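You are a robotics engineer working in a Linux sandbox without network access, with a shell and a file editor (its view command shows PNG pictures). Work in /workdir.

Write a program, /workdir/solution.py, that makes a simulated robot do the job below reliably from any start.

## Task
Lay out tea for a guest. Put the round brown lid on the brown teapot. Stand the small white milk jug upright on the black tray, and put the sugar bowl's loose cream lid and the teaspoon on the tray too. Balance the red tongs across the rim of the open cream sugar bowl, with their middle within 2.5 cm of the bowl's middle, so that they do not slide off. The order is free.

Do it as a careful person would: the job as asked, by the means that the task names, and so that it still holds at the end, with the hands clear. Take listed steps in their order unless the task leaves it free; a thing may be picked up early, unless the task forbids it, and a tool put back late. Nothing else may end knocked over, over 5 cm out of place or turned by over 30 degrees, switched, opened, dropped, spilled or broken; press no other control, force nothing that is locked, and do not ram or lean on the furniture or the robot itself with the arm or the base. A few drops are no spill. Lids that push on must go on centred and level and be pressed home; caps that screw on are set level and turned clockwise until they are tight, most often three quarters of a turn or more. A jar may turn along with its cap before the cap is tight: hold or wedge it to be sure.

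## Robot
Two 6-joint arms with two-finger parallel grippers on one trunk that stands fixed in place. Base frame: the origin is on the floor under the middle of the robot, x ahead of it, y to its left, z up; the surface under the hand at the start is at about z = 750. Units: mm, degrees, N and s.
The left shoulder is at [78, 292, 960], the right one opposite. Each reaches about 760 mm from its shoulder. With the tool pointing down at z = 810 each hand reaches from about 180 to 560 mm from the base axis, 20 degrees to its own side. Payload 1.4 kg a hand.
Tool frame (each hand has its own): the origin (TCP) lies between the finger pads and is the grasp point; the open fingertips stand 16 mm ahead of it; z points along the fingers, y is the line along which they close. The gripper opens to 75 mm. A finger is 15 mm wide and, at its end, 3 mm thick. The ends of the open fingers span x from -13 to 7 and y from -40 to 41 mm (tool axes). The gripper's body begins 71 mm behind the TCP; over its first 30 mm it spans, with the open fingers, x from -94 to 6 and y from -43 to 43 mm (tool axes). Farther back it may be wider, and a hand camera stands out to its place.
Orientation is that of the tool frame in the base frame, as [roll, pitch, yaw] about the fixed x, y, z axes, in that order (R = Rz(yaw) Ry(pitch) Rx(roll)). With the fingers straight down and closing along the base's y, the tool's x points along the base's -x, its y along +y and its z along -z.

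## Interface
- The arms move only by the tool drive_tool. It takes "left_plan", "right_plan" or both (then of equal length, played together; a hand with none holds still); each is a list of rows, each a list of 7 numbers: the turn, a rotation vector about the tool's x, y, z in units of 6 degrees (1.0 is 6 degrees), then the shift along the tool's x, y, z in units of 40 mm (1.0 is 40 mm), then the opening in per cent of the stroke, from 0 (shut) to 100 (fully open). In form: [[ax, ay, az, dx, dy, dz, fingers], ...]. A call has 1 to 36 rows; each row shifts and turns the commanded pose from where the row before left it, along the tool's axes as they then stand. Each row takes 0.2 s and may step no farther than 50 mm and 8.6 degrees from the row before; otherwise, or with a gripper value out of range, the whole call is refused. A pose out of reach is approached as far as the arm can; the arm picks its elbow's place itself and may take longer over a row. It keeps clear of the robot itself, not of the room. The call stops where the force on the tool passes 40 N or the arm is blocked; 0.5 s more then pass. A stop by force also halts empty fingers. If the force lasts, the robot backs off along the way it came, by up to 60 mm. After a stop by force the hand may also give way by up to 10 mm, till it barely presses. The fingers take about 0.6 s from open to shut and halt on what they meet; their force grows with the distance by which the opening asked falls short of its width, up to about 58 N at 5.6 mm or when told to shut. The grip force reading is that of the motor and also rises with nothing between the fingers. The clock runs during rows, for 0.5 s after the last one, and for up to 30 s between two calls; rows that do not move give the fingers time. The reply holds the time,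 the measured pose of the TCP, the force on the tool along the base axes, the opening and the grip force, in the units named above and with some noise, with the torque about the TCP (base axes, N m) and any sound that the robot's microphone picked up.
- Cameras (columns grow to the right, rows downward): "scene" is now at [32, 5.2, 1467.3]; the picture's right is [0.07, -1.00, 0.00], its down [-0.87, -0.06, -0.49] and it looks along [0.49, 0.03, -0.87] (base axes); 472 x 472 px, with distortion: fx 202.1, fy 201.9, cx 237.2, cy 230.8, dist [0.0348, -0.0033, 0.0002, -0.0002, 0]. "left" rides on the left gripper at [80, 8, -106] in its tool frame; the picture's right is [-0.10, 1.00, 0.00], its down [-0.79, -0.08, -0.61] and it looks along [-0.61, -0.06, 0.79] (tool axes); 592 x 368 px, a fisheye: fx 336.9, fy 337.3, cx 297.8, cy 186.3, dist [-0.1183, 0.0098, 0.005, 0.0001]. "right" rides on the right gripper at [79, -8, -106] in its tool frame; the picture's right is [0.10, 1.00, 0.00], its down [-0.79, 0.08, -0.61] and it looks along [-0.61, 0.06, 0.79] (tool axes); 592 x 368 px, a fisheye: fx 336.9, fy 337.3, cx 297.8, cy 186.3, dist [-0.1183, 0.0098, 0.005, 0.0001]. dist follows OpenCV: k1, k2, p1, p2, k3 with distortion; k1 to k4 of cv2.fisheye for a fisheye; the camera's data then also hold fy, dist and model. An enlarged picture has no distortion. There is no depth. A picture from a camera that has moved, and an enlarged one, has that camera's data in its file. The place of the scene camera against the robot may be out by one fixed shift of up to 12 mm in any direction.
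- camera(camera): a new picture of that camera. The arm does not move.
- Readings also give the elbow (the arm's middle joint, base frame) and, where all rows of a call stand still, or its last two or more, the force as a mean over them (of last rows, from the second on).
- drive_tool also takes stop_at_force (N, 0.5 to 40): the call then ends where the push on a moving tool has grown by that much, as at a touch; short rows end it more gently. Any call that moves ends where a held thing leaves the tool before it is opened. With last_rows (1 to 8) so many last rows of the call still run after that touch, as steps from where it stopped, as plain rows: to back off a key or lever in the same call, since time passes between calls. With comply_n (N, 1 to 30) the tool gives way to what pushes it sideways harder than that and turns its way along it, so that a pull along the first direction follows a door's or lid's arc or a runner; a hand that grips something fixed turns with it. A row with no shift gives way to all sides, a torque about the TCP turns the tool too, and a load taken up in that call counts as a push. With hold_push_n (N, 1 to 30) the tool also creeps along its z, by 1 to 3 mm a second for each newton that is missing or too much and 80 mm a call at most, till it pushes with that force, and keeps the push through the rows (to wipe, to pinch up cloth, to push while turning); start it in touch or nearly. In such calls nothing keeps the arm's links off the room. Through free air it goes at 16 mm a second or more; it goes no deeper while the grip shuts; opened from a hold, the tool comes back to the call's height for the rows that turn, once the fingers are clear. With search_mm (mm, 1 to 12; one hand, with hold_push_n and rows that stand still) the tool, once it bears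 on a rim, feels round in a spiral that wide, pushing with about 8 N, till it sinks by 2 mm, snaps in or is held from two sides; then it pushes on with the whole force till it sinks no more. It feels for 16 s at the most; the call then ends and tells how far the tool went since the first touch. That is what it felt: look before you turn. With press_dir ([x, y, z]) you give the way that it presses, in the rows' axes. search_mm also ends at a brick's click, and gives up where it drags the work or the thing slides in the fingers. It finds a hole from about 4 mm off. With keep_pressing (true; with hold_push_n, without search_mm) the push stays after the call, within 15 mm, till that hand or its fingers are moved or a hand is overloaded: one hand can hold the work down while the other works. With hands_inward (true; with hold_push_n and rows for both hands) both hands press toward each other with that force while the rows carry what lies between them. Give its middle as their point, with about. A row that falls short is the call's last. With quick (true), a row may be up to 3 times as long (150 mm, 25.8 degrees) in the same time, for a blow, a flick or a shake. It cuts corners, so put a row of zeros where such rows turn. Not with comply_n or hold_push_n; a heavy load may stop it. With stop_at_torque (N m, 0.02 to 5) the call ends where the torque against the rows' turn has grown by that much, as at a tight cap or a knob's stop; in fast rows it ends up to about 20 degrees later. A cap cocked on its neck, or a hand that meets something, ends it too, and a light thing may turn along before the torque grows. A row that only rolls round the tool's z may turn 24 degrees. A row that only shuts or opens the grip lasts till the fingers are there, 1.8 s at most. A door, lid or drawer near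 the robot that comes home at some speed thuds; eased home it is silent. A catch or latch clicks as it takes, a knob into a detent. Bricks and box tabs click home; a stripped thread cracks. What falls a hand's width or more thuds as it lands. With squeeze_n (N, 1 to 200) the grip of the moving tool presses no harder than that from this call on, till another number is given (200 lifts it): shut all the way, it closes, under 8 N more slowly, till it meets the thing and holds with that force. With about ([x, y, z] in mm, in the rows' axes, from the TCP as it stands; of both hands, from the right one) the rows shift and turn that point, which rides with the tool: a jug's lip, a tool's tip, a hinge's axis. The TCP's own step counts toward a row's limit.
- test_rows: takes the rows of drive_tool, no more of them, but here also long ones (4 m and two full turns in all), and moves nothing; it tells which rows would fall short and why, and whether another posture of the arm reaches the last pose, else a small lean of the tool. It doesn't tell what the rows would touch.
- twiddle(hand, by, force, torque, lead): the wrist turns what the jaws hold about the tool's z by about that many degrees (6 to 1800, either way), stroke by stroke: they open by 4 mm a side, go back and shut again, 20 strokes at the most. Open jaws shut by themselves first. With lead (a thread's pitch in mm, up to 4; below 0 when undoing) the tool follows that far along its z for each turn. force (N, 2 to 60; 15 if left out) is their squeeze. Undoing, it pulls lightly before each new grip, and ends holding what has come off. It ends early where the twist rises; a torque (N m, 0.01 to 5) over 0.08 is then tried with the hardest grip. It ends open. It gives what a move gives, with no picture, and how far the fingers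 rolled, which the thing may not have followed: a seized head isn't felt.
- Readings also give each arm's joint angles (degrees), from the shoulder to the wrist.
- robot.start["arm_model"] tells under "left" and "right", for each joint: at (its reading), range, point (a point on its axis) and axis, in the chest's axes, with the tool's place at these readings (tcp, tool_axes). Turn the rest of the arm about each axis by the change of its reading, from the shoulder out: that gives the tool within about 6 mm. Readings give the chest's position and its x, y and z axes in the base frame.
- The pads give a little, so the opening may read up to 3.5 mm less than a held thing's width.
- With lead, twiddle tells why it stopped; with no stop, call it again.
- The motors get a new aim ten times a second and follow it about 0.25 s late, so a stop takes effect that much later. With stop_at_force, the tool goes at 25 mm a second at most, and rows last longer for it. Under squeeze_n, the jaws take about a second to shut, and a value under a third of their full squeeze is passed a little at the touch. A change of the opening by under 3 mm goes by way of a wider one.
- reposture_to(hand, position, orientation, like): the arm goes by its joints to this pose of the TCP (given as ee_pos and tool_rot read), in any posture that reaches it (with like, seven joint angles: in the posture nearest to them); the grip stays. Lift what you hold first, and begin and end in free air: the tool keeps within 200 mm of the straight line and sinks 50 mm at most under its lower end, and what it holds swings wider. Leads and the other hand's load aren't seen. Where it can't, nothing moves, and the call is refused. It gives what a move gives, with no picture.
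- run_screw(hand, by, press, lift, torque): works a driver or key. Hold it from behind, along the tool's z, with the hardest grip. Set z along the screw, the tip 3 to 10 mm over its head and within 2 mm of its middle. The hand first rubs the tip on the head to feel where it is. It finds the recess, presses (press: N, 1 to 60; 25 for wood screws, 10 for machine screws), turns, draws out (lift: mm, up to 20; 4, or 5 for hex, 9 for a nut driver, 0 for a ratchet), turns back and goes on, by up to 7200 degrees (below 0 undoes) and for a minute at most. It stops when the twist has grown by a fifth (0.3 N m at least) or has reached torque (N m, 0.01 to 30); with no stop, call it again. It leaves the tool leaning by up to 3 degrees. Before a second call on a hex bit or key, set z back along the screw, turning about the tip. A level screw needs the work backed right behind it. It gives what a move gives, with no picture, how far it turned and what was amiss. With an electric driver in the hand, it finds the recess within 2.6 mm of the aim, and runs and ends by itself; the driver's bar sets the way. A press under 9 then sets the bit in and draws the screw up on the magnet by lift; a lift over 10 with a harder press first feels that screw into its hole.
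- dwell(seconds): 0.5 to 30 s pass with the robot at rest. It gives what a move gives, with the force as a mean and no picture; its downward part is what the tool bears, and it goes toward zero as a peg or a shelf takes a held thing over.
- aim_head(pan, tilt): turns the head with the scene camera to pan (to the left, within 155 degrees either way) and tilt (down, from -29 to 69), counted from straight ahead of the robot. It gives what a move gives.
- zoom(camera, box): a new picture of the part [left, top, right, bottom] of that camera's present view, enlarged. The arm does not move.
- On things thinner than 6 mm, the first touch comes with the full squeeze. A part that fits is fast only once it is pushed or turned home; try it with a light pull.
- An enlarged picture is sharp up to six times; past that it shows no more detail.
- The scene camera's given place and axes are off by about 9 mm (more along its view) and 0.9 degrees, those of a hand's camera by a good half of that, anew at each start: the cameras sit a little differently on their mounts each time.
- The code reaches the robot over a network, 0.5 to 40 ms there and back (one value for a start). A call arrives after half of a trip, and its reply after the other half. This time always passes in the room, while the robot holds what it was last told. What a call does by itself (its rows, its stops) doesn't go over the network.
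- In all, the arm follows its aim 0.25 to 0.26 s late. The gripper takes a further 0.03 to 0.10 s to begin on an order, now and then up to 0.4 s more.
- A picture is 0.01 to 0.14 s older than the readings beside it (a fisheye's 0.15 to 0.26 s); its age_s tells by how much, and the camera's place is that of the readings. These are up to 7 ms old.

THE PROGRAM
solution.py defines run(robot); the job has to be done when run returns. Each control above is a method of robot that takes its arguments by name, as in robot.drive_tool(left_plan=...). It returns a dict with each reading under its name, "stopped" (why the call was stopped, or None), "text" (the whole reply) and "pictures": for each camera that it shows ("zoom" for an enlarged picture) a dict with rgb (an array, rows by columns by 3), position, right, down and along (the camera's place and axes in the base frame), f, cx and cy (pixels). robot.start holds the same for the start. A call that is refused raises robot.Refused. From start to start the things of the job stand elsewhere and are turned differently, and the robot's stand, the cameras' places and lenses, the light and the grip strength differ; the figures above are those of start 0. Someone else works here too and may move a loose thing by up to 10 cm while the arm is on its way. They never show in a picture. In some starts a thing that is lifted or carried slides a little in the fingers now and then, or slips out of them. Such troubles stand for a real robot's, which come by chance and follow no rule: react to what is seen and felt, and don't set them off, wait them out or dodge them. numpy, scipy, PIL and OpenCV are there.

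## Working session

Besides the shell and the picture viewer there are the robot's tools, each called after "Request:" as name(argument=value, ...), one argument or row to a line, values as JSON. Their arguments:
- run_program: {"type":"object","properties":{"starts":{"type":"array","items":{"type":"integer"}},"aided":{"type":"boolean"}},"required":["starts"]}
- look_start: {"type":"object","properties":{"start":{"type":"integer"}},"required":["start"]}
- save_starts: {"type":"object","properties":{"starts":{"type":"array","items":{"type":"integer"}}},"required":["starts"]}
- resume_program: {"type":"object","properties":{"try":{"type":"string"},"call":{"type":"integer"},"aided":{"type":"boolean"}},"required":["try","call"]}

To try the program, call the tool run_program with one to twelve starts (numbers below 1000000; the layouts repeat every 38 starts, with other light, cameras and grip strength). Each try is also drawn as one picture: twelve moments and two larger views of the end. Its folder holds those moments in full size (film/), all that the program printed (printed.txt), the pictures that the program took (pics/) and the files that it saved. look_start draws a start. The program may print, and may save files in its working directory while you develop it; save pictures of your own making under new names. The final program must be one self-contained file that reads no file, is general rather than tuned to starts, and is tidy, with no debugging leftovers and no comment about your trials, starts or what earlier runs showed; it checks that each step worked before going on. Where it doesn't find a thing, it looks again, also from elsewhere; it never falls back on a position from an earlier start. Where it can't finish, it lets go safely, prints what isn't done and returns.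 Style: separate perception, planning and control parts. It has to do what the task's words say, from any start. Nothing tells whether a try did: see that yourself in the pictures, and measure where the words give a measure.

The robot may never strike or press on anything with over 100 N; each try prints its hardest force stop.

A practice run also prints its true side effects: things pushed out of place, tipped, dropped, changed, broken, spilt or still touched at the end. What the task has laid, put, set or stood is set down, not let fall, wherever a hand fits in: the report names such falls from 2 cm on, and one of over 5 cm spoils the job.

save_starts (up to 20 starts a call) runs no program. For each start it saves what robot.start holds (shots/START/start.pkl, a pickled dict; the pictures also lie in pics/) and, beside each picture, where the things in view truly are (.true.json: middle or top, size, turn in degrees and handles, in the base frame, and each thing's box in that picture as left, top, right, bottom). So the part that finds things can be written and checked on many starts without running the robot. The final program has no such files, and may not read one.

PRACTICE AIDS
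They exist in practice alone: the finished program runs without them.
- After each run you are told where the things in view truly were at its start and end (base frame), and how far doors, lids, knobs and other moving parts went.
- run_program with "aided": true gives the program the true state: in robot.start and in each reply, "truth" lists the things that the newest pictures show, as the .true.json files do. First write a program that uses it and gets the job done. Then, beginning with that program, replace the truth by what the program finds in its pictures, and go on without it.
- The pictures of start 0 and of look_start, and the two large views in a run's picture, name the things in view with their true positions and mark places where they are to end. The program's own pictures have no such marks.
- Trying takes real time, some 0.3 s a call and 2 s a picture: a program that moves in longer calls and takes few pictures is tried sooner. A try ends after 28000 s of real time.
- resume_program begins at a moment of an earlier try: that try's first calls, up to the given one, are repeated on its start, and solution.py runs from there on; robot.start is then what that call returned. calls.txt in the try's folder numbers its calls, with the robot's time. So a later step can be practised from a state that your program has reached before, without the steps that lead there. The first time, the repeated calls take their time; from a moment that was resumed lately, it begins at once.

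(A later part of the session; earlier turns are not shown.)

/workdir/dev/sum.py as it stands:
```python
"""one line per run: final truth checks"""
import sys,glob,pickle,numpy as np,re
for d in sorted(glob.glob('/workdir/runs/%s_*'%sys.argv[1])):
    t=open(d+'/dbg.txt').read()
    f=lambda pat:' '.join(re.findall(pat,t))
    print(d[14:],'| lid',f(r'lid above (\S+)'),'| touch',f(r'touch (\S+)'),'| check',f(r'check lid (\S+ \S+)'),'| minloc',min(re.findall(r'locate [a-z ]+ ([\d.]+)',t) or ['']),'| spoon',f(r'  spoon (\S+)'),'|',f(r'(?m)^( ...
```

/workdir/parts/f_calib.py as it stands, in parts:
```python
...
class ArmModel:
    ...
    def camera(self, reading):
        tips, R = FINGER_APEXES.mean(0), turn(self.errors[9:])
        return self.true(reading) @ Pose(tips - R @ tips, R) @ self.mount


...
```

Request:
run_program(
  starts=[500,501,502,503,504,505,506,507,508,509,520,527],
)

```text
start 500: the program ran to its end; ended at 357 s after 360 calls; force stops 0; side effects: none; picture: runs/047_start500/film.png
truly, at the start (base frame, mm): teapot lid middle [548.0, 118.0, 770.0], turned 102.0 degrees; teapot middle [603.0, 380.0, 797.0], turned -94.0 degrees; milk jug middle [558.0, -60.0, 800.0], turned 0.0 degrees; tea tray top [340.0, -292.0, 755.0], turned 94.0 degrees; sugar bowl lid middle [661.0, 59.0, 768.0], turned -20.0 degrees; teaspoon middle [451.0, 78.0, 757.0], turned -68.0 degrees; tongs middle [471.0, 301.0, 765.0], turned -90.0 degrees; sugar bowl middle [313.0, 125.0, 782.0], turned 150.0 degrees; leather tray middle [340.0, -292.0, 761.0], turned 94.0 degrees; top desk drawer middle [459.0, 80.0, 613.0], slid to 0.0 (shut 0.0, open 360.0)
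truly, at the end (base frame, mm): teapot lid middle [603.0, 378.0, 854.0], turned 130.0 degrees; teapot middle [603.0, 380.0, 797.0], turned -94.0 degrees; milk jug middle [368.0, -397.0, 805.0], turned -13.0 degrees; tea tray top [340.0, -292.0, 755.0], turned 94.0 degrees; sugar bowl lid middle [319.0, -208.0, 773.0], turned -62.0 degrees; teaspoon middle [350.0, -315.0, 762.0], turned -161.0 degrees; tongs middle [315.0, 129.0, 824.0], turned -35.0 degrees; sugar bowl middle [313.0, 125.0, 782.0], turned 150.0 degrees; leather tray middle [340.0, -292.0, 761.0], turned 94.0 degrees; tea bag middle [547.0, -510.0, 760.0]
truly, parts that move: top desk drawer slides from 0 (shut) to 360 (open) mm: 0 at the start, 0 to 0 on the way, 0 at the end; kettle lid turns from 0 (shut) to 80 (open) degrees: 0 at the start, 0 to 0 on the way, 0 at the end; kettle switch turns from 0 (shut) to 14 (open) degrees: 0 at the start, 0 to 0 on the way, 0 at the end; desk light switch rocker turns from -7 (shut) to 7 (open) degrees: 7 at the start, 7 to 7 on the way, 7 at the end; kettle lid button slides from 0 (shut) to 3 (open) mm: -0 at the start, -0 to -0 on the way, -0 at the end; earbud case lid turns from 0 (shut) to 100 (open) degrees: -0 at the start, -0 to -0 on the way, -0 at the end; middle desk drawer slides from 0 (shut) to 360 (open) mm: 0 at the start, 0 to 0 on the way, 0 at the end
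Tea is laid out.

start 501: the program ran to its end; ended at 589 s after 608 calls; force stops 0; side effects: none; picture: runs/047_start501/film.png
truly, at the start (base frame, mm): teapot lid middle [502.0, 160.0, 770.0], turned -60.0 degrees; teapot middle [590.0, 328.0, 797.0], turned -176.0 degrees; milk jug middle [586.0, -112.0, 800.0], turned 93.0 degrees; tea tray top [350.0, -253.0, 755.0], turned -82.0 degrees; sugar bowl lid middle [623.0, 120.0, 768.0], turned 124.0 degrees; teaspoon middle [314.0, -35.0, 757.0], turned -2.0 degrees; tongs middle [343.0, 251.0, 765.0], turned -90.0 degrees; sugar bowl middle [292.0, 64.0, 782.0], turned 113.0 degrees; leather tray middle [350.0, -253.0, 761.0], turned -82.0 degrees; top desk drawer middle [459.0, 30.0, 613.0], slid to 0.0 (shut 0.0, open 360.0); mobile phone middle [613.0, 529.0, 755.0], turned -84.0 degrees
truly, at the end (base frame, mm): teapot lid middle [589.0, 328.0, 854.0], turned -60.0 degrees; teapot middle [590.0, 328.0, 797.0], turned -176.0 degrees; milk jug middle [363.0, -330.0, 805.0], turned 25.0 degrees; tea tray top [350.0, -253.0, 755.0], turned -82.0 degrees; sugar bowl lid middle [319.0, -179.0, 773.0], turned 79.0 degrees; teaspoon middle [358.0, -275.0, 762.0], turned 4.0 degrees; tongs middle [298.0, 65.0, 824.0], turned -58.0 degrees; sugar bowl middle [292.0, 64.0, 782.0], turned 113.0 degrees; leather tray middle [350.0, -253.0, 761.0], turned -82.0 degrees; tea bag middle [547.0, -560.0, 760.0]
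truly, parts that move: top desk drawer slides from 0 (shut) to 360 (open) mm: 0 at the start, 0 to 0 on the way, 0 at the end; kettle lid button slides from 0 (shut) to 3 (open) mm: -0 at the start, -0 to -0 on the way, -0 at the end; kettle lid turns from 0 (shut) to 80 (open) degrees: 0 at the start, 0 to 0 on the way, 0 at the end; kettle switch turns from 0 (shut) to 14 (open) degrees: 0 at the start, 0 to 0 on the way, 0 at the end; desk light switch rocker turns from -7 (shut) to 7 (open) degrees: 7 at the start, 7 to 7 on the way, 7 at the end; earbud case lid turns from 0 (shut) to 100 (open) degrees: -0 at the start, -0 to -0 on the way, -0 at the end; middle desk drawer slides from 0 (shut) to 360 (open) mm: 0 at the start, 0 to 0 on the way, 0 at the end
Moving the teapot lid: it does not sink into the opening.
Moving the milk jug: the hand camera does not find the milk jug.
Tea is laid out.

start 502: the program ran to its end; ended at 354 s after 359 calls; force stops 0; side effects: none; picture: runs/047_start502/film.png
truly, at the start (base frame, mm): teapot lid middle [510.0, 230.0, 770.0], turned -90.0 degrees; teapot middle [577.0, 383.0, 797.0], turned -8.0 degrees; milk jug middle [524.0, -26.0, 800.0], turned 137.0 degrees; tea tray top [410.0, -270.0, 755.0], turned -90.0 degrees; sugar bowl lid middle [563.0, 126.0, 768.0], turned 35.0 degrees; teaspoon middle [310.0, 97.0, 757.0], turned -8.0 degrees; tongs middle [354.0, 441.0, 765.0], turned -90.0 degrees; sugar bowl middle [311.0, 226.0, 782.0], turned 149.0 degrees; leather tray middle [410.0, -270.0, 761.0], turned -90.0 degrees; top desk drawer middle [459.0, 80.0, 613.0], slid to 0.0 (shut 0.0, open 360.0)
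truly, at the end (base frame, mm): teapot lid middle [580.0, 383.0, 854.0], turned -52.0 degrees; teapot middle [577.0, 383.0, 797.0], turned -8.0 degrees; milk jug middle [414.0, -350.0, 805.0], turned 173.0 degrees; tea tray top [410.0, -270.0, 755.0], turned -90.0 degrees; sugar bowl lid middle [374.0, -193.0, 773.0], turned -4.0 degrees; teaspoon middle [431.0, -274.0, 762.0], turned 26.0 degrees; tongs middle [307.0, 221.0, 824.0], turned 164.0 degrees; sugar bowl middle [311.0, 226.0, 782.0], turned 150.0 degrees; leather tray middle [410.0, -270.0, 761.0], turned -90.0 degrees; tea bag middle [547.0, -510.0, 760.0]
truly, parts that move: top desk drawer slides from 0 (shut) to 360 (open) mm: 0 at the start, 0 to 0 on the way, 0 at the end; kettle lid turns from 0 (shut) to 80 (open) degrees: 0 at the start, 0 to 0 on the way, 0 at the end; kettle switch turns from 0 (shut) to 14 (open) degrees: 0 at the start, 0 to 0 on the way, 0 at the end; desk light switch rocker turns from -7 (shut) to 7 (open) degrees: 7 at the start, 7 to 7 on the way, 7 at the end; kettle lid button slides from 0 (shut) to 3 (open) mm: -0 at the start, -0 to -0 on the way, -0 at the end; earbud case lid turns from 0 (shut) to 100 (open) degrees: -0 at the start, -0 to -0 on the way, -0 at the end; middle desk drawer slides from 0 (shut) to 360 (open) mm: 0 at the start, 0 to 0 on the way, 0 at the end
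Tea is laid out.

start 503: the program ran to its end; ended at 355 s after 358 calls; force stops 0; side effects: none; picture: runs/047_start503/film.png
truly, at the start (base frame, mm): teapot lid middle [540.0, 182.0, 770.0], turned -170.0 degrees; teapot middle [491.0, 370.0, 797.0], turned 79.0 degrees; milk jug middle [520.0, -45.0, 800.0], turned 0.0 degrees; tea tray top [360.0, -270.0, 755.0], turned -90.0 degrees; sugar bowl lid middle [533.0, 70.0, 768.0], turned 97.0 degrees; teaspoon middle [263.0, -32.0, 757.0], turned -24.0 degrees; tongs middle [357.0, 326.0, 765.0], turned -90.0 degrees; sugar bowl middle [345.0, 115.0, 782.0], turned 41.0 degrees; leather tray middle [360.0, -270.0, 761.0], turned -90.0 degrees; top desk drawer middle [409.0, 80.0, 613.0], slid to 0.0 (shut 0.0, open 360.0); cleaning cloth middle [645.0, -261.0, 755.0], its own corners [[497.0, -212.0, 751.0], [633.0, -395.0, 751.0], [776.0, -320.0, 754.0], [644.0, -142.0, 773.0]], 66% lying open; stoneware cup middle [719.0, 187.0, 785.0], turned 111.0 degrees; stoneware cup middle [719.0, 275.0, 785.0], turned 44.0 degrees
truly, at the end (base frame, mm): teapot lid middle [493.0, 374.0, 854.0], turned -147.0 degrees; teapot middle [491.0, 370.0, 797.0], turned 79.0 degrees; milk jug middle [389.0, -357.0, 805.0], turned -43.0 degrees; tea tray top [360.0, -270.0, 755.0], turned -90.0 degrees; sugar bowl lid middle [325.0, -189.0, 773.0], turned 71.0 degrees; teaspoon middle [362.0, -271.0, 762.0], turned -150.0 degrees; tongs middle [338.0, 112.0, 824.0], turned 148.0 degrees; sugar bowl middle [345.0, 115.0, 782.0], turned 41.0 degrees; leather tray middle [360.0, -270.0, 761.0], turned -90.0 degrees; tea bag middle [497.0, -510.0, 760.0]; tea bag middle [560.0, -508.0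, 760.0]; bamboo dish middle [560.0, -508.0, 757.0], turned -89.0 degrees; mobile phone middle [563.0, 579.0, 755.0], turned -84.0 degrees
truly, parts that move: top desk drawer slides from 0 (shut) to 360 (open) mm: 0 at the start, 0 to 0 on the way, 0 at the end; kettle lid turns from 0 (shut) to 80 (open) degrees: 0 at the start, 0 to 0 on the way, 0 at the end; kettle switch turns from 0 (shut) to 14 (open) degrees: 0 at the start, 0 to 0 on the way, 0 at the end; desk light switch rocker turns from -7 (shut) to 7 (open) degrees: 7 at the start, 7 to 7 on the way, 7 at the end; kettle lid button slides from 0 (shut) to 3 (open) mm: -0 at the start, -0 to -0 on the way, -0 at the end; earbud case lid turns from 0 (shut) to 100 (open) degrees: -0 at the start, -0 to -0 on the way, -0 at the end; middle desk drawer slides from 0 (shut) to 360 (open) mm: 0 at the start, 0 to 0 on the way, 0 at the end
Tea is laid out.

start 504: the program ran to its end; ended at 394 s after 412 calls; force stops 0; side effects: none; picture: runs/047_start504/film.png
truly, at the start (base frame, mm): teapot lid middle [576.0, 179.0, 770.0], turned 115.0 degrees; teapot middle [577.0, 350.0, 797.0], turned 0.0 degrees; milk jug middle [538.0, -68.0, 800.0], turned 94.0 degrees; tea tray top [332.0, -256.0, 755.0], turned 97.0 degrees; sugar bowl lid middle [535.0, 68.0, 768.0], turned -79.0 degrees; teaspoon middle [404.0, 21.0, 757.0], turned 93.0 degrees; tongs middle [379.0, 464.0, 765.0], turned -90.0 degrees; sugar bowl middle [312.0, 206.0, 782.0], turned 9.0 degrees; leather tray middle [332.0, -256.0, 761.0], turned 97.0 degrees; top desk drawer middle [409.0, 80.0, 613.0], slid to 0.0 (shut 0.0, open 360.0); stoneware cup middle [719.0, 187.0, 785.0], turned 111.0 degrees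; stoneware cup middle [719.0, 275.0, 785.0], turned 44.0 degrees
truly, at the end (base frame, mm): teapot lid middle [581.0, 350.0, 854.0], turned 135.0 degrees; teapot middle [577.0, 350.0, 797.0], turned 0.0 degrees; milk jug middle [358.0, -333.0, 805.0], turned 12.0 degrees; tea tray top [332.0, -256.0, 755.0], turned 97.0 degrees; sugar bowl lid middle [311.0, -178.0, 773.0], turned -115.0 degrees; teaspoon middle [352.0, -257.0, 762.0], turned 30.0 degrees; tongs middle [308.0, 201.0, 824.0], turned 160.0 degrees; sugar bowl middle [312.0, 206.0, 782.0], turned 9.0 degrees; leather tray middle [332.0, -256.0, 761.0], turned 97.0 degrees; tea bag middle [497.0, -510.0, 760.0]; tea bag middle [560.0, -508.0, 760.0]; bamboo dish middle [560.0, -508.0, 757.0], turned -89.0 degrees; mobile phone middle [563.0, 579.0, 755.0], turned -84.0 degrees
truly, parts that move: top desk drawer slides from 0 (shut) to 360 (open) mm: 0 at the start, 0 to 0 on the way, 0 at the end; kettle lid turns from 0 (shut) to 80 (open) degrees: 0 at the start, 0 to 0 on the way, 0 at the end; kettle lid button slides from 0 (shut) to 3 (open) mm: -0 at the start, -0 to -0 on the way, -0 at the end; kettle switch turns from 0 (shut) to 14 (open) degrees: 0 at the start, 0 to 0 on the way, 0 at the end; desk light switch rocker turns from -7 (shut) to 7 (open) degrees: 7 at the start, 7 to 7 on the way, 7 at the end; earbud case lid turns from 0 (shut) to 100 (open) degrees: -0 at the start, -0 to -0 on the way, -0 at the end; middle desk drawer slides from 0 (shut) to 360 (open) mm: 0 at the start, 0 to 0 on the way, 0 at the end
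Tea is laid out.

start 505: the program ran to its end; ended at 370 s after 370 calls; force stops 0; side effects: none; picture: runs/047_start505/film.png
truly, at the start (base frame, mm): teapot lid middle [560.0, 196.0, 770.0], turned 8.0 degrees; teapot middle [577.0, 350.0, 797.0], turned 0.0 degrees; milk jug middle [562.0, -59.0, 800.0], turned -14.0 degrees; tea tray top [290.0, -322.0, 755.0], turned 88.0 degrees; sugar bowl lid middle [552.0, 86.0, 768.0], turned 95.0 degrees; teaspoon middle [247.0, 47.0, 757.0], turned -49.0 degrees; tongs middle [394.0, 277.0, 765.0], turned -90.0 degrees; sugar bowl middle [417.0, 127.0, 782.0], turned 173.0 degrees; leather tray middle [290.0, -322.0, 761.0], turned 88.0 degrees; mobile phone middle [563.0, 579.0, 755.0], turned -84.0 degrees
truly, at the end (base frame, mm): teapot lid middle [580.0, 351.0, 854.0], turned 25.0 degrees; teapot middle [577.0, 350.0, 797.0], turned 0.0 degrees; milk jug middle [355.0, -397.0, 805.0], turned -71.0 degrees; tea tray top [290.0, -322.0, 755.0], turned 88.0 degrees; sugar bowl lid middle [262.0, -244.0, 773.0], turned 92.0 degrees; teaspoon middle [314.0, -328.0, 762.0], turned -137.0 degrees; tongs middle [413.0, 122.0, 824.0], turned 155.0 degrees; sugar bowl middle [417.0, 127.0, 782.0], turned 173.0 degrees; leather tray middle [290.0, -322.0, 761.0], turned 88.0 degrees; tea bag middle [497.0, -510.0, 760.0]; tea bag middle [560.0, -508.0, 760.0]; bamboo dish middle [560.0, -508.0, 757.0], turned -89.0 degrees; mobile phone middle [563.0, 579.0, 755.0], turned -84.0 degrees
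truly, parts that move: kettle lid turns from 0 (shut) to 80 (open) degrees: 0 at the start, 0 to 0 on the way, 0 at the end; top desk drawer slides from 0 (shut) to 360 (open) mm: 0 at the start, 0 to 0 on the way, 0 at the end; kettle lid button slides from 0 (shut) to 3 (open) mm: -0 at the start, -0 to -0 on the way, -0 at the end; kettle switch turns from 0 (shut) to 14 (open) degrees: 0 at the start, 0 to 0 on the way, 0 at the end; desk light switch rocker turns from -7 (shut) to 7 (open) degrees: 7 at the start, 7 to 7 on the way, 7 at the end; earbud case lid turns from 0 (shut) to 100 (open) degrees: -0 at the start, -0 to -0 on the way, -0 at the end; middle desk drawer slides from 0 (shut) to 360 (open) mm: 0 at the start, 0 to 0 on the way, 0 at the end
Tea is laid out.

start 506: the program ran to its end; ended at 364 s after 377 calls; force stops 0; side effects: none; picture: runs/047_start506/film.png
truly, at the start (base frame, mm): teapot lid middle [512.0, 322.0, 770.0], turned -48.0 degrees; teapot middle [704.0, 439.0, 797.0], turned -6.0 degrees; milk jug middle [545.0, -44.0, 800.0], turned -2.0 degrees; tea tray top [410.0, -270.0, 755.0], turned -90.0 degrees; sugar bowl lid middle [643.0, 61.0, 768.0], turned -82.0 degrees; teaspoon middle [336.0, -37.0, 757.0], turned 144.0 degrees; tongs middle [372.0, 368.0, 765.0], turned -90.0 degrees; sugar bowl middle [327.0, 174.0, 782.0], turned 158.0 degrees; leather tray middle [410.0, -270.0, 761.0], turned -90.0 degrees
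truly, at the end (base frame, mm): teapot lid middle [705.0, 439.0, 854.0], turned -37.0 degrees; teapot middle [704.0, 439.0, 797.0], turned -6.0 degrees; milk jug middle [443.0, -359.0, 805.0], turned -41.0 degrees; tea tray top [410.0, -270.0, 755.0], turned -90.0 degrees; sugar bowl lid middle [374.0, -190.0, 773.0], turned -117.0 degrees; teaspoon middle [427.0, -272.0, 762.0], turned -153.0 degrees; tongs middle [329.0, 178.0, 824.0], turned -24.0 degrees; sugar bowl middle [327.0, 174.0, 782.0], turned 158.0 degrees; leather tray middle [410.0, -270.0, 761.0], turned -90.0 degrees; tea bag middle [547.0, -510.0, 760.0]
truly, parts that move: top desk drawer slides from 0 (shut) to 360 (open) mm: 0 at the start, 0 to 0 on the way, 0 at the end; kettle lid turns from 0 (shut) to 80 (open) degrees: 0 at the start, 0 to 0 on the way, 0 at the end; kettle switch turns from 0 (shut) to 14 (open) degrees: 0 at the start, 0 to 0 on the way, 0 at the end; desk light switch rocker turns from -7 (shut) to 7 (open) degrees: 7 at the start, 7 to 7 on the way, 7 at the end; kettle lid button slides from 0 (shut) to 3 (open) mm: -0 at the start, -0 to -0 on the way, -0 at the end; middle desk drawer slides from 0 (shut) to 360 (open) mm: 0 at the start, 0 to 0 on the way, 0 at the end; earbud case lid turns from 0 (shut) to 100 (open) degrees: -0 at the start, -0 to -0 on the way, -0 at the end
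Tea is laid out.

start 507: the program ran to its end; ended at 368 s after 380 calls; force stops 0; side effects: none; picture: runs/047_start507/film.png
truly, at the start (base frame, mm): teapot lid middle [522.0, 265.0, 770.0], turned -160.0 degrees; teapot middle [643.0, 306.0, 797.0], turned 90.0 degrees; milk jug middle [608.0, -60.0, 800.0], turned -47.0 degrees; tea tray top [410.0, -320.0, 755.0], turned -90.0 degrees; sugar bowl lid middle [645.0, 116.0, 768.0], turned -139.0 degrees; teaspoon middle [410.0, -54.0, 757.0], turned -100.0 degrees; tongs middle [444.0, 329.0, 765.0], turned -90.0 degrees; sugar bowl middle [391.0, 135.0, 782.0], turned -16.0 degrees; leather tray middle [410.0, -320.0, 761.0], turned -90.0 degrees; top desk drawer middle [459.0, 30.0, 613.0], slid to 0.0 (shut 0.0, open 360.0)
truly, at the end (base frame, mm): teapot lid middle [642.0, 311.0, 854.0], turned -155.0 degrees; teapot middle [643.0, 306.0, 797.0], turned 90.0 degrees; milk jug middle [433.0, -411.0, 805.0], turned -41.0 degrees; tea tray top [410.0, -320.0, 755.0], turned -90.0 degrees; sugar bowl lid middle [383.0, -241.0, 773.0], turned 177.0 degrees; teaspoon middle [410.0, -338.0, 762.0], turned 171.0 degrees; tongs middle [385.0, 131.0, 824.0], turned 152.0 degrees; sugar bowl middle [391.0, 135.0, 782.0], turned -16.0 degrees; leather tray middle [410.0, -320.0, 761.0], turned -90.0 degrees; tea bag middle [547.0, -560.0, 760.0]
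truly, parts that move: top desk drawer slides from 0 (shut) to 360 (open) mm: 0 at the start, 0 to 0 on the way, 0 at the end; kettle lid turns from 0 (shut) to 80 (open) degrees: 0 at the start, 0 to 0 on the way, 0 at the end; kettle switch turns from 0 (shut) to 14 (open) degrees: 0 at the start, 0 to 0 on the way, 0 at the end; kettle lid button slides from 0 (shut) to 3 (open) mm: -0 at the start, -0 to -0 on the way, -0 at the end; desk light switch rocker turns from -7 (shut) to 7 (open) degrees: 7 at the start, 7 to 7 on the way, 7 at the end; earbud case lid turns from 0 (shut) to 100 (open) degrees: -0 at the start, -0 to -0 on the way, -0 at the end; middle desk drawer slides from 0 (shut) to 360 (open) mm: 0 at the start, 0 to 0 on the way, 0 at the end
Tea is laid out.

start 508: the program ran to its end; ended at 363 s after 378 calls; force stops 0; side effects: none; picture: runs/047_start508/film.png
truly, at the start (base frame, mm): teapot lid middle [617.0, 255.0, 770.0], turned -20.0 degrees; teapot middle [633.0, 432.0, 797.0], turned 86.0 degrees; milk jug middle [572.0, -1.0, 800.0], turned -7.0 degrees; tea tray top [410.0, -220.0, 755.0], turned -90.0 degrees; sugar bowl lid middle [520.0, 143.0, 768.0], turned -76.0 degrees; teaspoon middle [369.0, -4.0, 757.0], turned -18.0 degrees; tongs middle [389.0, 379.0, 765.0], turned -90.0 degrees; sugar bowl middle [357.0, 185.0, 782.0], turned -68.0 degrees; leather tray middle [410.0, -220.0, 761.0], turned -90.0 degrees; top desk drawer middle [459.0, 130.0, 613.0], slid to 0.0 (shut 0.0, open 360.0)
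truly, at the end (base frame, mm): teapot lid middle [631.0, 434.0, 854.0], turned -1.0 degrees; teapot middle [633.0, 432.0, 797.0], turned 86.0 degrees; milk jug middle [441.0, -311.0, 805.0], turned -40.0 degrees; tea tray top [410.0, -220.0, 755.0], turned -90.0 degrees; sugar bowl lid middle [379.0, -142.0, 773.0], turned -112.0 degrees; teaspoon middle [422.0, -221.0, 762.0], turned 34.0 degrees; tongs middle [348.0, 182.0, 824.0], turned 159.0 degrees; sugar bowl middle [357.0, 185.0, 782.0], turned -68.0 degrees; leather tray middle [410.0, -220.0, 761.0], turned -90.0 degrees; tea bag middle [547.0, -460.0, 760.0]
truly, parts that move: top desk drawer slides from 0 (shut) to 360 (open) mm: 0 at the start, 0 to 0 on the way, 0 at the end; kettle lid turns from 0 (shut) to 80 (open) degrees: 0 at the start, 0 to 0 on the way, 0 at the end; kettle lid button slides from 0 (shut) to 3 (open) mm: -0 at the start, -0 to -0 on the way, -0 at the end; kettle switch turns from 0 (shut) to 14 (open) degrees: 0 at the start, 0 to 0 on the way, 0 at the end; desk light switch rocker turns from -7 (shut) to 7 (open) degrees: 7 at the start, 7 to 7 on the way, 7 at the end; earbud case lid turns from 0 (shut) to 100 (open) degrees: -0 at the start, -0 to -0 on the way, -0 at the end; middle desk drawer slides from 0 (shut) to 360 (open) mm: 0 at the start, 0 to 0 on the way, 0 at the end
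Tea is laid out.

start 509: the program ran to its end; ended at 368 s after 373 calls; force stops 0; side effects: none; picture: runs/047_start509/film.png
truly, at the start (base frame, mm): teapot lid middle [665.0, 198.0, 770.0], turned -1.0 degrees; teapot middle [582.0, 364.0, 797.0], turned 24.0 degrees; milk jug middle [676.0, 44.0, 800.0], turned -58.0 degrees; tea tray top [404.0, -222.0, 755.0], turned -92.0 degrees; sugar bowl lid middle [548.0, 103.0, 768.0], turned -5.0 degrees; teaspoon middle [372.0, -6.0, 757.0], turned 9.0 degrees; tongs middle [411.0, 440.0, 765.0], turned -90.0 degrees; sugar bowl middle [355.0, 156.0, 782.0], turned -51.0 degrees; leather tray middle [404.0, -222.0, 761.0], turned -92.0 degrees; top desk drawer middle [509.0, 80.0, 613.0], slid to 0.0 (shut 0.0, open 360.0)
truly, at the end (base frame, mm): teapot lid middle [586.0, 365.0, 854.0], turned 15.0 degrees; teapot middle [582.0, 364.0, 797.0], turned 25.0 degrees; milk jug middle [386.0, -307.0, 805.0], turned -55.0 degrees; tea tray top [404.0, -222.0, 755.0], turned -92.0 degrees; sugar bowl lid middle [371.0, -137.0, 773.0], turned -28.0 degrees; teaspoon middle [412.0, -216.0, 762.0], turned 12.0 degrees; tongs middle [346.0, 154.0, 824.0], turned 155.0 degrees; sugar bowl middle [355.0, 156.0, 782.0], turned -51.0 degrees; leather tray middle [404.0, -222.0, 761.0], turned -92.0 degrees; tea bag middle [597.0, -510.0, 760.0]
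truly, parts that move: top desk drawer slides from 0 (shut) to 360 (open) mm: 0 at the start, 0 to 0 on the way, 0 at the end; kettle lid turns from 0 (shut) to 80 (open) degrees: 0 at the start, 0 to 0 on the way, 0 at the end; desk light switch rocker turns from -7 (shut) to 7 (open) degrees: 7 at the start, 7 to 7 on the way, 7 at the end; kettle lid button slides from 0 (shut) to 3 (open) mm: -0 at the start, -0 to -0 on the way, -0 at the end; kettle switch turns from 0 (shut) to 14 (open) degrees: 0 at the start, 0 to 0 on the way, 0 at the end; earbud case lid turns from 0 (shut) to 100 (open) degrees: -0 at the start, -0 to -0 on the way, -0 at the end; middle desk drawer slides from 0 (shut) to 360 (open) mm: 0 at the start, 0 to 0 on the way, 0 at the end
Tea is laid out.

start 520: the program ran to its end; ended at 406 s after 416 calls; force stops 0; side effects: none; picture: runs/047_start520/film.png
truly, at the start (base frame, mm): teapot lid middle [519.0, 232.0, 770.0], turned -79.0 degrees; teapot middle [689.0, 479.0, 797.0], turned -168.0 degrees; milk jug middle [630.0, -21.0, 800.0], turned -31.0 degrees; tea tray top [410.0, -220.0, 755.0], turned -90.0 degrees; sugar bowl lid middle [626.0, 115.0, 768.0], turned -132.0 degrees; teaspoon middle [398.0, 11.0, 757.0], turned 8.0 degrees; tongs middle [515.0, 422.0, 765.0], turned -90.0 degrees; sugar bowl middle [288.0, 183.0, 782.0], turned -96.0 degrees; leather tray middle [410.0, -220.0, 761.0], turned -90.0 degrees
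truly, at the end (base frame, mm): teapot lid middle [688.0, 479.0, 854.0], turned -56.0 degrees; teapot middle [689.0, 479.0, 797.0], turned -168.0 degrees; milk jug middle [426.0, -308.0, 805.0], turned -32.0 degrees; tea tray top [410.0, -220.0, 755.0], turned -90.0 degrees; sugar bowl lid middle [372.0, -139.0, 773.0], turned -168.0 degrees; teaspoon middle [409.0, -219.0, 762.0], turned 12.0 degrees; tongs middle [278.0, 185.0, 824.0], turned 145.0 degrees; sugar bowl middle [288.0, 183.0, 782.0], turned -96.0 degrees; leather tray middle [410.0, -220.0, 761.0], turned -90.0 degrees; tea bag middle [547.0, -460.0, 760.0]
truly, parts that move: kettle lid turns from 0 (shut) to 80 (open) degrees: 0 at the start, 0 to 0 on the way, 0 at the end; top desk drawer slides from 0 (shut) to 360 (open) mm: 0 at the start, 0 to 0 on the way, 0 at the end; kettle switch turns from 0 (shut) to 14 (open) degrees: 0 at the start, 0 to 0 on the way, 0 at the end; desk light switch rocker turns from -7 (shut) to 7 (open) degrees: 7 at the start, 7 to 7 on the way, 7 at the end; kettle lid button slides from 0 (shut) to 3 (open) mm: -0 at the start, -0 to -0 on the way, -0 at the end; earbud case lid turns from 0 (shut) to 100 (open) degrees: -0 at the start, -0 to -0 on the way, -0 at the end; middle desk drawer slides from 0 (shut) to 360 (open) mm: 0 at the start, 0 to 0 on the way, 0 at the end
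Moving the milk jug: the fingers have lost their hold.
Tea is laid out.

start 527: the program ran to its end; ended at 378 s after 389 calls; force stops 0; side effects: none; picture: runs/047_start527/film.png
truly, at the start (base frame, mm): teapot lid middle [643.0, 282.0, 770.0], turned -13.0 degrees; teapot middle [710.0, 479.0, 797.0], turned -10.0 degrees; milk jug middle [608.0, -10.0, 800.0], turned 0.0 degrees; tea tray top [415.0, -266.0, 755.0], turned 93.0 degrees; sugar bowl lid middle [706.0, 108.0, 768.0], turned 139.0 degrees; teaspoon middle [447.0, -51.0, 757.0], turned 17.0 degrees; tongs middle [553.0, 276.0, 765.0], turned -90.0 degrees; sugar bowl middle [473.0, 135.0, 782.0], turned 99.0 degrees; leather tray middle [415.0, -266.0, 761.0], turned 93.0 degrees
truly, at the end (base frame, mm): teapot lid middle [711.0, 479.0, 854.0], turned 4.0 degrees; teapot middle [710.0, 479.0, 797.0], turned -10.0 degrees; milk jug middle [439.0, -344.0, 805.0], turned -17.0 degrees; tea tray top [415.0, -266.0, 755.0], turned 93.0 degrees; sugar bowl lid middle [376.0, -169.0, 773.0], turned 99.0 degrees; teaspoon middle [417.0, -242.0, 762.0], turned 8.0 degrees; tongs middle [476.0, 138.0, 824.0], turned -22.0 degrees; sugar bowl middle [473.0, 135.0, 782.0], turned 99.0 degrees; leather tray middle [415.0, -266.0, 761.0], turned 93.0 degrees; tea bag middle [597.0, -460.0, 760.0]
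truly, parts that move: top desk drawer slides from 0 (shut) to 360 (open) mm: 0 at the start, 0 to 0 on the way, 0 at the end; kettle lid turns from 0 (shut) to 80 (open) degrees: 0 at the start, 0 to 0 on the way, 0 at the end; kettle switch turns from 0 (shut) to 14 (open) degrees: 0 at the start, 0 to 0 on the way, 0 at the end; kettle lid button slides from 0 (shut) to 3 (open) mm: -0 at the start, -0 to -0 on the way, -0 at the end; earbud case lid turns from 0 (shut) to 100 (open) degrees: -0 at the start, -0 to -0 on the way, -0 at the end; middle desk drawer slides from 0 (shut) to 360 (open) mm: 0 at the start, 0 to 0 on the way, 0 at the end
Tea is laid out.
```

```bash
cd /workdir; python3 dev/sum.py 047 | cut -c1-200; grep -v nudge runs/047_start501/dbg.txt | cut -c1-240 | grep -v "^[0-9]* [0-9.]*   \(spoon\|tongs\)" | head -70
```

```text
047_start500 | lid -5.16 | touch 4.15 -2.56 -4.1 1.89 | check 0.75 0.75 | minloc 0.51 | spoon 0.82 0.99 0.97 0.86 0.88 0.88 | 
047_start501 | lid 1.62 0.94 -0.76 -0.87 -1.21 2.28 1.62 -5.86 | touch 2.18 9.74 -6.94 -3.54 3.8 -4.24 | check 0.71 0.48 | minloc 0.09 | spoon 1.01 1.16 1.14 1.17 0.93 0.97 0.97 0.94 1.01 | 171 404
047_start502 | lid -6.09 | touch 3.82 -6.68 -0.33 -0.15 | check 0.73 0.54 | minloc 0.61 | spoon 1.03 1.18 1.19 0.9 0.99 0.98 | 
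047_start503 | lid -6.62 | touch 5.15 -1.78 -1.15 -6.0 | check 0.71 0.7 | minloc 0.64 | spoon 1.02 1.17 1.17 0.85 0.89 0.89 | 
047_start504 | lid 0.49 -2.51 -0.73 -5.63 | touch 5.71 -4.84 -1.79 -0.16 | check 0.83 0.38 | minloc 0.69 | spoon 1.0 1.16 1.16 0.92 1.01 1.01 | 
047_start505 | lid -6.26 | touch 8.54 -3.96 -1.44 -2.89 | check 0.77 0.52 | minloc 0.56 | spoon 0.96 1.13 1.12 0.78 0.79 0.81 | 
047_start506 | lid -5.04 | touch 4.71 -2.84 0.18 -4.75 | check 0.5 0.32 | minloc 0.63 | spoon 1.04 1.19 0.97 1.02 1.02 1.04 | 
047_start507 | lid -0.71 -4.75 | touch 6.19 -5.18 2.14 1.35 | check 0.76 0.34 | minloc 0.63 | spoon 0.84 0.99 1.0 0.86 0.88 0.82 | 
047_start508 | lid 0.07 -7.33 | touch 5.63 -2.29 -1.98 -1.79 | check 0.81 0.67 | minloc 0.52 | spoon 0.92 1.08 1.06 0.88 0.93 0.89 | 
047_start509 | lid -4.46 | touch 1.77 -6.11 8.95 -2.77 | check 0.76 0.93 | minloc 0.6 | spoon 0.99 1.14 1.14 0.9 0.98 0.99 | 
047_start520 | lid -4.86 | touch 2.85 -3.54 -0.4 -10.88 | check 0.59 1.06 | minloc 0.69 | spoon 0.93 1.08 1.08 0.88 0.9 0.98 0.96 | 275 277
047_start527 | lid -8.57 | touch -6.02 1.16 6.21 -3.62 | check 0.46 1.87 | minloc 0.48 | spoon 0.88 1.03 0.98 1.0 1.0 1.01 | 
21 19.9 mount [ 4.09 -2.45  3.41]
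31 34.7 mount [  9.23  -6.6  -13.02]
31 34.7 calib {'left': 11, 'right': 11} [-22.25  -9.13   3.09   0.89  -0.23  -0.9 ] [ 0.56 -1.26  1.33  1.96 -0.65  2.32  0.21  0.13  0.54  0.21 -0.01 -0.03] [-1.19 -0.41  1.44  1.75  1.61 -0.56  0.22  0.13  0.48 -0.65 -0.39  0.04]
40 34.7 survey 8 21 {'tray': [339.8, -256.2, 750.0, 98.8], 'sugar bowl': [279.7, 62.9, 750.0, 0.0], 'milk jug': [574.9, -130.6, 750.0, 93.0], 'sugar bowl lid': [610.6, 120.9, 750.0, 0.0], 'teapot': [576.2, 329.9, 750.0, 3.0], 'teapot lid': 
40 34.7 MOVE teapot lid left 1.98 True 30.0 [484.62 162.13 791.66] [576.22 329.92 834.  ]
47 52.8   locate teapot lid 0.82 [ 0.42 -1.34  0.65] [-0. -0.]
54 57.6   locate teapot lid 0.79 [-0.31 -0.08  1.34] [ 0. -0.]
58 60.6 pad at [ 0.48 -0.3  11.12] 751.99
59 62.6 gap 18.7
68 68.7   held 0.84 [-1.86 -0.19  9.57] tilt [ 0.19  1.21 -0.13]
68 68.7 carry 1.94 [576.22 329.92 834.  ] 87.97
71 76.0   held 0.8 [-1.86 -0.19  9.57] tilt [0. 0. 0.]
76 80.0   held 0.84 [-1.86 -0.19  9.57] tilt [0. 0. 0.]
76 80.0   locate teapot 0.81 [-2.74  0.15  1.8 ] [-0.01 -0.01]
90 91.0   lid above 1.62
95 94.2   held 0.84 [-1.86 -0.19  9.57] tilt [0. 0. 0.]
95 94.2   locate teapot 0.84 [0.04 0.73 0.79] [-0.01 -0.01]
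104 101.6   lid above 0.94
108 104.1   held 0.83 [-1.86 -0.19  9.57] tilt [0. 0. 0.]
108 104.1   locate teapot 0.83 [ 0.34 -0.9  -0.98] [-0.01 -0.  ]
115 109.9   lid above -0.76
122 114.7   held 0.83 [-1.86 -0.19  9.57] tilt [0. 0. 0.]
122 114.7   locate teapot 0.82 [-0.17 -0.05  1.23] [-0.01 -0.01]
132 122.9   lid above -0.87
136 125.4   held 0.82 [-1.86 -0.19  9.57] tilt [0. 0. 0.]
136 125.4   locate teapot 0.83 [-0.26 -0.74 -1.14] [-0.01 -0.01]
143 131.2   lid above -1.21
149 135.2   held 0.84 [-1.86 -0.19  9.57] tilt [0. 0. 0.]
149 135.2   locate teapot 0.85 [0.34 0.84 1.39] [-0.01 -0.  ]
157 142.0   lid above 2.28
161 144.5   held 0.83 [-1.86 -0.19  9.57] tilt [0. 0. 0.]
161 144.5   locate teapot 0.87 [ 0.13 -1.03 -0.82] [-0.01 -0.01]
171 152.5   lid above 1.62
171 152.5 SETBACK it does not sink into the opening
177 156.9 carry 2.25 [489.38 160.58 750.  ] 0.0
180 163.4   held 0.88 [-1.86 -0.19  9.57] tilt [0. 0. 0.]
192 173.1   touch 2.18
210 184.3 survey 8 21 {'tray': [340.2, -256.2, 750.0, 98.8], 'sugar bowl': [279.7, 62.8, 750.0, 0.0], 'milk jug': [575.1, -130.6, 750.0, 90.0], 'sugar bowl lid': [610.6, 120.9, 750.0, 0.0], 'teapot': [576.3, 330.1, 750.0, 3.0], 'teapot lid'
210 184.3 MOVE teapot lid left 2.09 True 30.0 [484.34 161.22 791.66] [576.25 330.08 834.  ]
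217 199.3   locate teapot lid 0.83 [0.86 0.4  1.23] [-0. -0.]
224 204.3   locate teapot lid 0.84 [-0.46  0.74  1.08] [ 0.01 -0.  ]
228 207.3 pad at [ 0.37 -0.06 10.8 ] 752.32
229 209.3 gap 18.7
237 214.7   held 0.81 [-1.42 -0.01  9.19] tilt [ 0.23 -0.58 -0.13]
237 214.7 carry 1.95 [576.25 330.08 834.  ] 89.52
240 221.9   held 0.79 [-1.42 -0.01  9.19] tilt [0. 0. 0.]
245 225.8   held 0.83 [-1.42 -0.01  9.19] tilt [0. 0. 0.]
245 225.8   locate teapot 0.86 [-2.19  0.94  1.29] [-0. -0.]
251 231.0   lid above -5.86
260 238.3   check lid 0.71 0.48 0.93 0.52
274 245.5 survey 8 50 {'tray': [339.3, -255.3, 750.0, 99.4], 'sugar bowl': [279.7, 62.9, 750.0, 0.0], 'milk jug': [575.1, -130.7, 750.0, 90.0], 'sugar bowl lid': [610.7, 120.9, 750.0, 0.0], 'teapot': [577.0, 329.3, 750.0, -177.0], 'teapot l
274 245.5 MOVE sugar bowl lid left 2.66 True 30.0 [605.92 122.45 788.66] [ 308.54 -179.33  755.  ]
281 260.6   locate sugar bowl lid 0.75 [1.34 1.73 3.88] [0.01 0.  ]
286 264.1   locate sugar bowl lid 0.78 [ 0.05 -0.23  0.72] [0. 0.]
291 267.8 pad at [ 1.55  0.2  11.35] 754.61
292 270.0 gap 18.7
302 276.8   held 0.82 [-2.02 -0.48  8.64] tilt [-0.61 -0.6   0.36]
302 276.8 carry 2.56 [ 308.54 -179.33  755.  ] 11.38
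305 284.3   held 0.91 [-2.02 -0.48  8.64] tilt [0. 0. 0.]
305 284.3   tray 0 0
305 284.3   tray 10 10
305 284.3   tray 0 0
305 284.3   tray 8 8
318 294.5   touch 9.74
337 308.6 survey 8 50 {'tray': [340.2, -256.2, 750.0, 98.8], 'sugar bowl': [279.8, 62.8, 750.0, 0.0], 'milk jug': [575.1, -130.7, 750.0, 93.0], 'sugar bowl lid': [306.2, -180.5, 755.0, 0.0], 'teapot': [578.0, 330.2, 750.0, -177.0], 'teapot 
337 308.6 MOVE teaspoon right 3.88 True -5.0 [306.87 -35.99 767.96] [ 343.26 -275.99  755.  ]
345 325.6   locate teaspoon 0.59 [-0.44  2.22  0.  ] 1.07
350 328.9   locate teaspoon 0.62 [ 0.   -0.22  0.  ] 0.29
359 335.5 pad at [ 7.19 -0.35 15.76] 747.66
360 338.0 gap 4.7
```

```bash
cd /workdir; awk '$1>=76 && $1<=135' runs/047_start501/dbg.txt | cut -c1-150; echo ...; awk '$1>=245 && $1<=252' runs/047_start501/dbg.txt | cut -c1-150
```

```text
76 80.0   held 0.84 [-1.86 -0.19  9.57] tilt [0. 0. 0.]
76 80.0   locate teapot 0.81 [-2.74  0.15  1.8 ] [-0.01 -0.01]
76 80.0     nudge [-2.5   0.04 -4.38] [-2.83 -0.31  2.03] 3.51 [1.6, 0.7, 1.2]
77 81.5     nudge [-1.1   0.34  0.22] [-2.48 -0.64  0.93] -0.17 [1.6, 0.4, 0.9]
78 82.2     nudge [-0.1   0.64  4.42] [-2.71 -1.18 -3.44] -3.53 [2.8, 0.3, 0.6]
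79 83.0     nudge [0.   0.14 4.22] [-2.75 -1.12 -6.77] -3.37 [0.4, -0.8, -1.2]
80 83.7     nudge [-0.5   0.64  4.12] [ -2.25  -1.72 -10.04] -3.29 [5.0, 0.7, -0.9]
81 84.4     nudge [0.2  0.24 3.42] [ -2.6   -1.77 -12.64] -2.73 [4.9, -0.4, -2.2]
82 85.2     nudge [2.4  0.14 3.52] [ -4.94  -1.83 -15.47] -2.81 [-0.4, -0.5, -4.2]
83 85.9     nudge [ 1.5  -0.66  0.42] [ -5.72  -1.13 -15.18] -0.33 [2.2, 0.4, -2.1]
84 86.6     nudge [ 0.12 -0.56 -7.23] [ -5.38  -0.77 -13.91] 3.0 [1.2, -0.8, -1.6]
85 87.3     nudge [-1.58 -0.06 -7.83] [ -3.76  -0.88 -10.31] 3.0 [5.5, 0.6, -0.4]
86 88.1     nudge [-0.98  0.84 -5.73] [-3.25 -1.73 -9.41] 3.0 [1.2, -0.3, -1.7]
87 88.8     nudge [-0.28 -0.36 -4.33] [-3.27 -1.12 -7.81] 3.0 [-0.4, -0.7, 0.4]
88 89.5     nudge [ 0.42  0.54 -1.23] [-3.77 -1.77 -7.91] 3.0 [5.1, 0.8, -0.8]
89 90.3     nudge [ 0.02  0.04 -1.43] [-3.67 -1.65 -4.71] 3.0 [-1.1, -0.1, -2.8]
90 91.0   lid above 1.62
90 91.0     nudge [ 0.07  0.29 10.35] [-2.78 -1.87 -1.41] -8.0 [0.5, -0.1, -0.6]
91 91.7     nudge [0.67 1.39 8.45] [-3.43 -3.17 -7.51] -6.76 [2.3, 0.3, -0.9]
92 92.5     nudge [ 0.37 -0.51  3.45] [-3.6  -2.24 -9.27] -2.76 [-4.3, -0.8, -2.4]
95 94.2   held 0.84 [-1.86 -0.19  9.57] tilt [0. 0. 0.]
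95 94.2   locate teapot 0.84 [0.04 0.73 0.79] [-0.01 -0.01]
95 94.2     nudge [-0.55  0.3  -4.69] [-3.85 -1.98 -9.13] 3.75 [-2.3, -0.7, -2.5]
96 95.8     nudge [-0.85  0.3  -4.69] [-3.17 -2.19 -5.38] 3.75 [0.4, 0.6, -0.6]
97 96.5     nudge [-1.25 -0.3  -3.09] [-2.17 -1.8  -3.23] 2.47 [2.1, -0.1, 0.5]
98 97.2     nudge [-0.25  1.3   0.11] [-2.29 -3.19 -3.96] -0.09 [-2.0, -0.4, -0.2]
99 98.0     nudge [-0.15 -1.1   0.01] [-2.21 -1.7  -3.95] -0.01 [3.0, -0.1, -0.5]
100 98.7     nudge [ 0.26 -0.9  -4.93] [-2.5  -1.13 -5.07] 3.0 [0.6, -0.1, 0.5]
101 99.4     nudge [-0.04 -0.3  -4.23] [-2.39 -1.1  -2.77] 3.0 [3.8, 0.5, -0.2]
102 100.1     nudge [ 0.66  0.3  -1.13] [-3.06 -1.48 -2.87] 3.0 [0.8, 0.7, 1.2]
103 100.9     nudge [ 0.46  0.5  -0.83] [-3.33 -1.89 -0.17] 3.0 [-2.1, -0.2, -0.5]
104 101.6   lid above 0.94
104 101.6     nudge [ 0.11  0.14 11.05] [-2.35 -1.84  3.03] -8.0 [0.4, 0.1, 0.6]
105 102.3     nudge [1.71 0.54 9.15] [-4.03 -2.34 -3.07] -7.32 [-6.9, -0.3, -3.0]
108 104.1   held 0.83 [-1.86 -0.19  9.57] tilt [0. 0. 0.]
108 104.1   locate teapot 0.83 [ 0.34 -0.9  -0.98] [-0.01 -0.  ]
108 104.1     nudge [ 1.04 -0.62 -5.8 ] [-2.72 -2.43 -2.48] 4.0 [-4.7, -0.2, -1.4]
109 105.5     nudge [ 1.14 -1.52 -4.3 ] [-3.55 -1.09  0.02] 3.44 [-6.1, 0.5, 0.3]
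110 106.2     nudge [ 0.24  0.28 -2.9 ] [-3.45 -1.83  2.06] 2.32 [-2.7, -0.3, 1.0]
111 106.9     nudge [-0.64 -0.32 -6.24] [-2.71 -1.42  1.67] 3.0 [0.1, 0.6, 0.8]
112 107.7     nudge [-1.04 -0.52 -3.34] [-1.86 -1.    1.77] 3.0 [-0.2, -0.7, 0.9]
113 108.4     nudge [-0.64 -0.52 -0.44] [-1.53 -0.64  1.87] 3.0 [-2.8, 0.9, -0.2]
114 109.1     nudge [-0.74 -0.42  0.06] [-0.98 -0.37  4.37] 3.0 [0.3, -0.2, 0.1]
115 109.9   lid above -0.76
115 109.9     nudge [-3.06 -0.29 12.75] [ 0.34 -0.28  6.77] -8.0 [3.7, -1.1, 3.1]
116 110.6     nudge [-3.16  0.41 12.45] [ 2.58 -0.78 -0.93] -8.0 [2.6, 0.0, 0.0]
117 111.4     nudge [ 1.84  0.01 12.95] [-0.21 -0.66 -9.43] -8.0 [10.5, 1.3, -1.0]
118 112.2     nudge [4.04 0.21 8.95] [ -3.7   -0.87 -13.43] -7.16 [7.6, 0.1, -2.6]
119 112.9     nudge [3.34 0.71 3.45] [ -5.83  -1.52 -15.09] -2.76 [-1.2, 0.0, -3.2]
122 114.7   held 0.83 [-1.86 -0.19  9.57] tilt [0. 0. 0.]
122 114.7   locate teapot 0.82 [-0.17 -0.05  1.23] [-0.01 -0.01]
122 114.7     nudge [-2.15  0.09 -5.71] [ -6.27  -1.62 -13.45] 4.0 [0.9, 0.4, -2.4]
123 116.2     nudge [-2.85 -0.01 -6.11] [-4.06 -1.58 -9.05] 4.0 [4.5, 0.3, 0.9]
124 117.1     nudge [ 0.35  0.99 -0.01] [ -5.27  -2.57 -11.15] 0.01 [-3.2, 0.1, -2.9]
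125 117.8     nudge [ 0.27 -0.81 -6.26] [ -5.41  -1.47 -10.94] 3.0 [1.2, -0.8, -2.0]
126 118.5     nudge [ 0.57 -0.21 -6.06] [-5.9  -1.5  -8.14] 3.0 [-2.1, -0.1, -1.3]
127 119.3     nudge [-1.13 -0.21 -6.26] [-4.59 -1.36 -4.94] 3.0 [-2.1, -0.4, -1.0]
128 120.0     nudge [-2.53  0.09 -7.06] [-2.4  -1.51 -1.14] 3.0 [1.9, -0.2, 0.2]
129 120.7     nudge [-1.03 -0.41 -3.16] [-2.13 -1.07 -2.04] 3.0 [1.9, -0.5, 0.8]
130 121.5     nudge [ 0.17 -0.11 -0.66] [-2.6  -1.09 -1.54] 3.0 [2.3, -0.1, -0.2]
131 122.2     nudge [-0.63 -0.11  0.14] [-1.92 -1.01  0.66] 3.0 [-0.5, -0.6, 0.7]
132 122.9   lid above -0.87
132 122.9     nudge [ 2.97 -0.14 12.8 ] [-1.67 -0.74  3.06] -8.0 [-0.9, -0.1, 0.8]
133 123.7     nudge [ 2.77 -0.24  9.9 ] [-3.55 -0.54 -2.04] -7.92 [-2.9, -0.2, -1.4]
...
245 225.8   held 0.83 [-1.42 -0.01  9.19] tilt [0. 0. 0.]
245 225.8   locate teapot 0.86 [-2.19  0.94  1.29] [-0. -0.]
245 225.8     nudge [-3.    0.55 -6.27] [-1.59 -1.34  2.51] 0.0 [0.4, 0.3, 0.6]
246 227.4     nudge [-0.18  0.15 -7.51] [-2.29 -1.33 -2.29] 3.0 [1.7, -0.7, 0.5]
247 228.1     nudge [ 0.42 -0.25 -2.01] [-2.76 -1.03 -4.79] 3.0 [4.9, -0.8, 1.9]
248 228.8     nudge [0.22 0.05 3.39] [-2.86 -1.16 -7.19] 3.0 [5.4, -0.1, -1.2]
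249 229.6     nudge [0.22 0.05 5.69] [-3.02 -1.2  -6.49] 3.0 [4.7, -0.3, 1.4]
250 230.3     nudge [-0.18  0.15  5.69] [-2.77 -1.33 -3.49] 3.0 [4.2, 0.2, 1.5]
251 231.0   lid above -5.86
```

Request:
run_program(
  starts=[501],
  aided=true,
)

```text
start 501: the program ran to its end; ended at 351 s after 351 calls; force stops 0; side effects: none; picture: runs/048_start501/film.png
truly, at the start (base frame, mm): teapot lid middle [502.0, 160.0, 770.0], turned -60.0 degrees; teapot middle [590.0, 328.0, 797.0], turned -176.0 degrees; milk jug middle [586.0, -112.0, 800.0], turned 93.0 degrees; tea tray top [350.0, -253.0, 755.0], turned -82.0 degrees; sugar bowl lid middle [623.0, 120.0, 768.0], turned 124.0 degrees; teaspoon middle [314.0, -35.0, 757.0], turned -2.0 degrees; tongs middle [343.0, 251.0, 765.0], turned -90.0 degrees; sugar bowl middle [292.0, 64.0, 782.0], turned 113.0 degrees; leather tray middle [350.0, -253.0, 761.0], turned -82.0 degrees; top desk drawer middle [459.0, 30.0, 613.0], slid to 0.0 (shut 0.0, open 360.0); mobile phone middle [613.0, 529.0, 755.0], turned -84.0 degrees
truly, at the end (base frame, mm): teapot lid middle [587.0, 329.0, 854.0], turned -40.0 degrees; teapot middle [590.0, 328.0, 797.0], turned -176.0 degrees; milk jug middle [388.0, -329.0, 805.0], turned 18.0 degrees; tea tray top [350.0, -253.0, 755.0], turned -82.0 degrees; sugar bowl lid middle [320.0, -180.0, 773.0], turned 79.0 degrees; teaspoon middle [360.0, -274.0, 762.0], turned 3.0 degrees; tongs middle [299.0, 63.0, 824.0], turned -57.0 degrees; sugar bowl middle [292.0, 64.0, 782.0], turned 113.0 degrees; leather tray middle [350.0, -253.0, 761.0], turned -82.0 degrees; tea bag middle [547.0, -560.0, 760.0]
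truly, parts that move: top desk drawer slides from 0 (shut) to 360 (open) mm: 0 at the start, 0 to 0 on the way, 0 at the end; kettle lid button slides from 0 (shut) to 3 (open) mm: -0 at the start, -0 to -0 on the way, -0 at the end; kettle lid turns from 0 (shut) to 80 (open) degrees: 0 at the start, 0 to 0 on the way, 0 at the end; kettle switch turns from 0 (shut) to 14 (open) degrees: 0 at the start, 0 to 0 on the way, 0 at the end; desk light switch rocker turns from -7 (shut) to 7 (open) degrees: 7 at the start, 7 to 7 on the way, 7 at the end; earbud case lid turns from 0 (shut) to 100 (open) degrees: -0 at the start, -0 to -0 on the way, -0 at the end; middle desk drawer slides from 0 (shut) to 360 (open) mm: 0 at the start, 0 to 0 on the way, 0 at the end
Tea is laid out.
```

```bash
cd /workdir; cat > solution.py <<'EOF'
def run(robot):
    r = robot.camera(camera='left')
    for t in r.get('truth') or []:
        if 'teapot' in t['name']:
            print(t)
    print(r['left_ee_pos'], r['left_tool_rot'])
EOF
sed -n 88,94p runs/047_start501/calls.txt | cut -c1-100
```

```text
88 89.5 s drive_tool
89 90.3 s drive_tool
90 91.0 s drive_tool
91 91.7 s drive_tool
92 92.5 s drive_tool
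93 93.2 s drive_tool
94 94.2 s dwell
```

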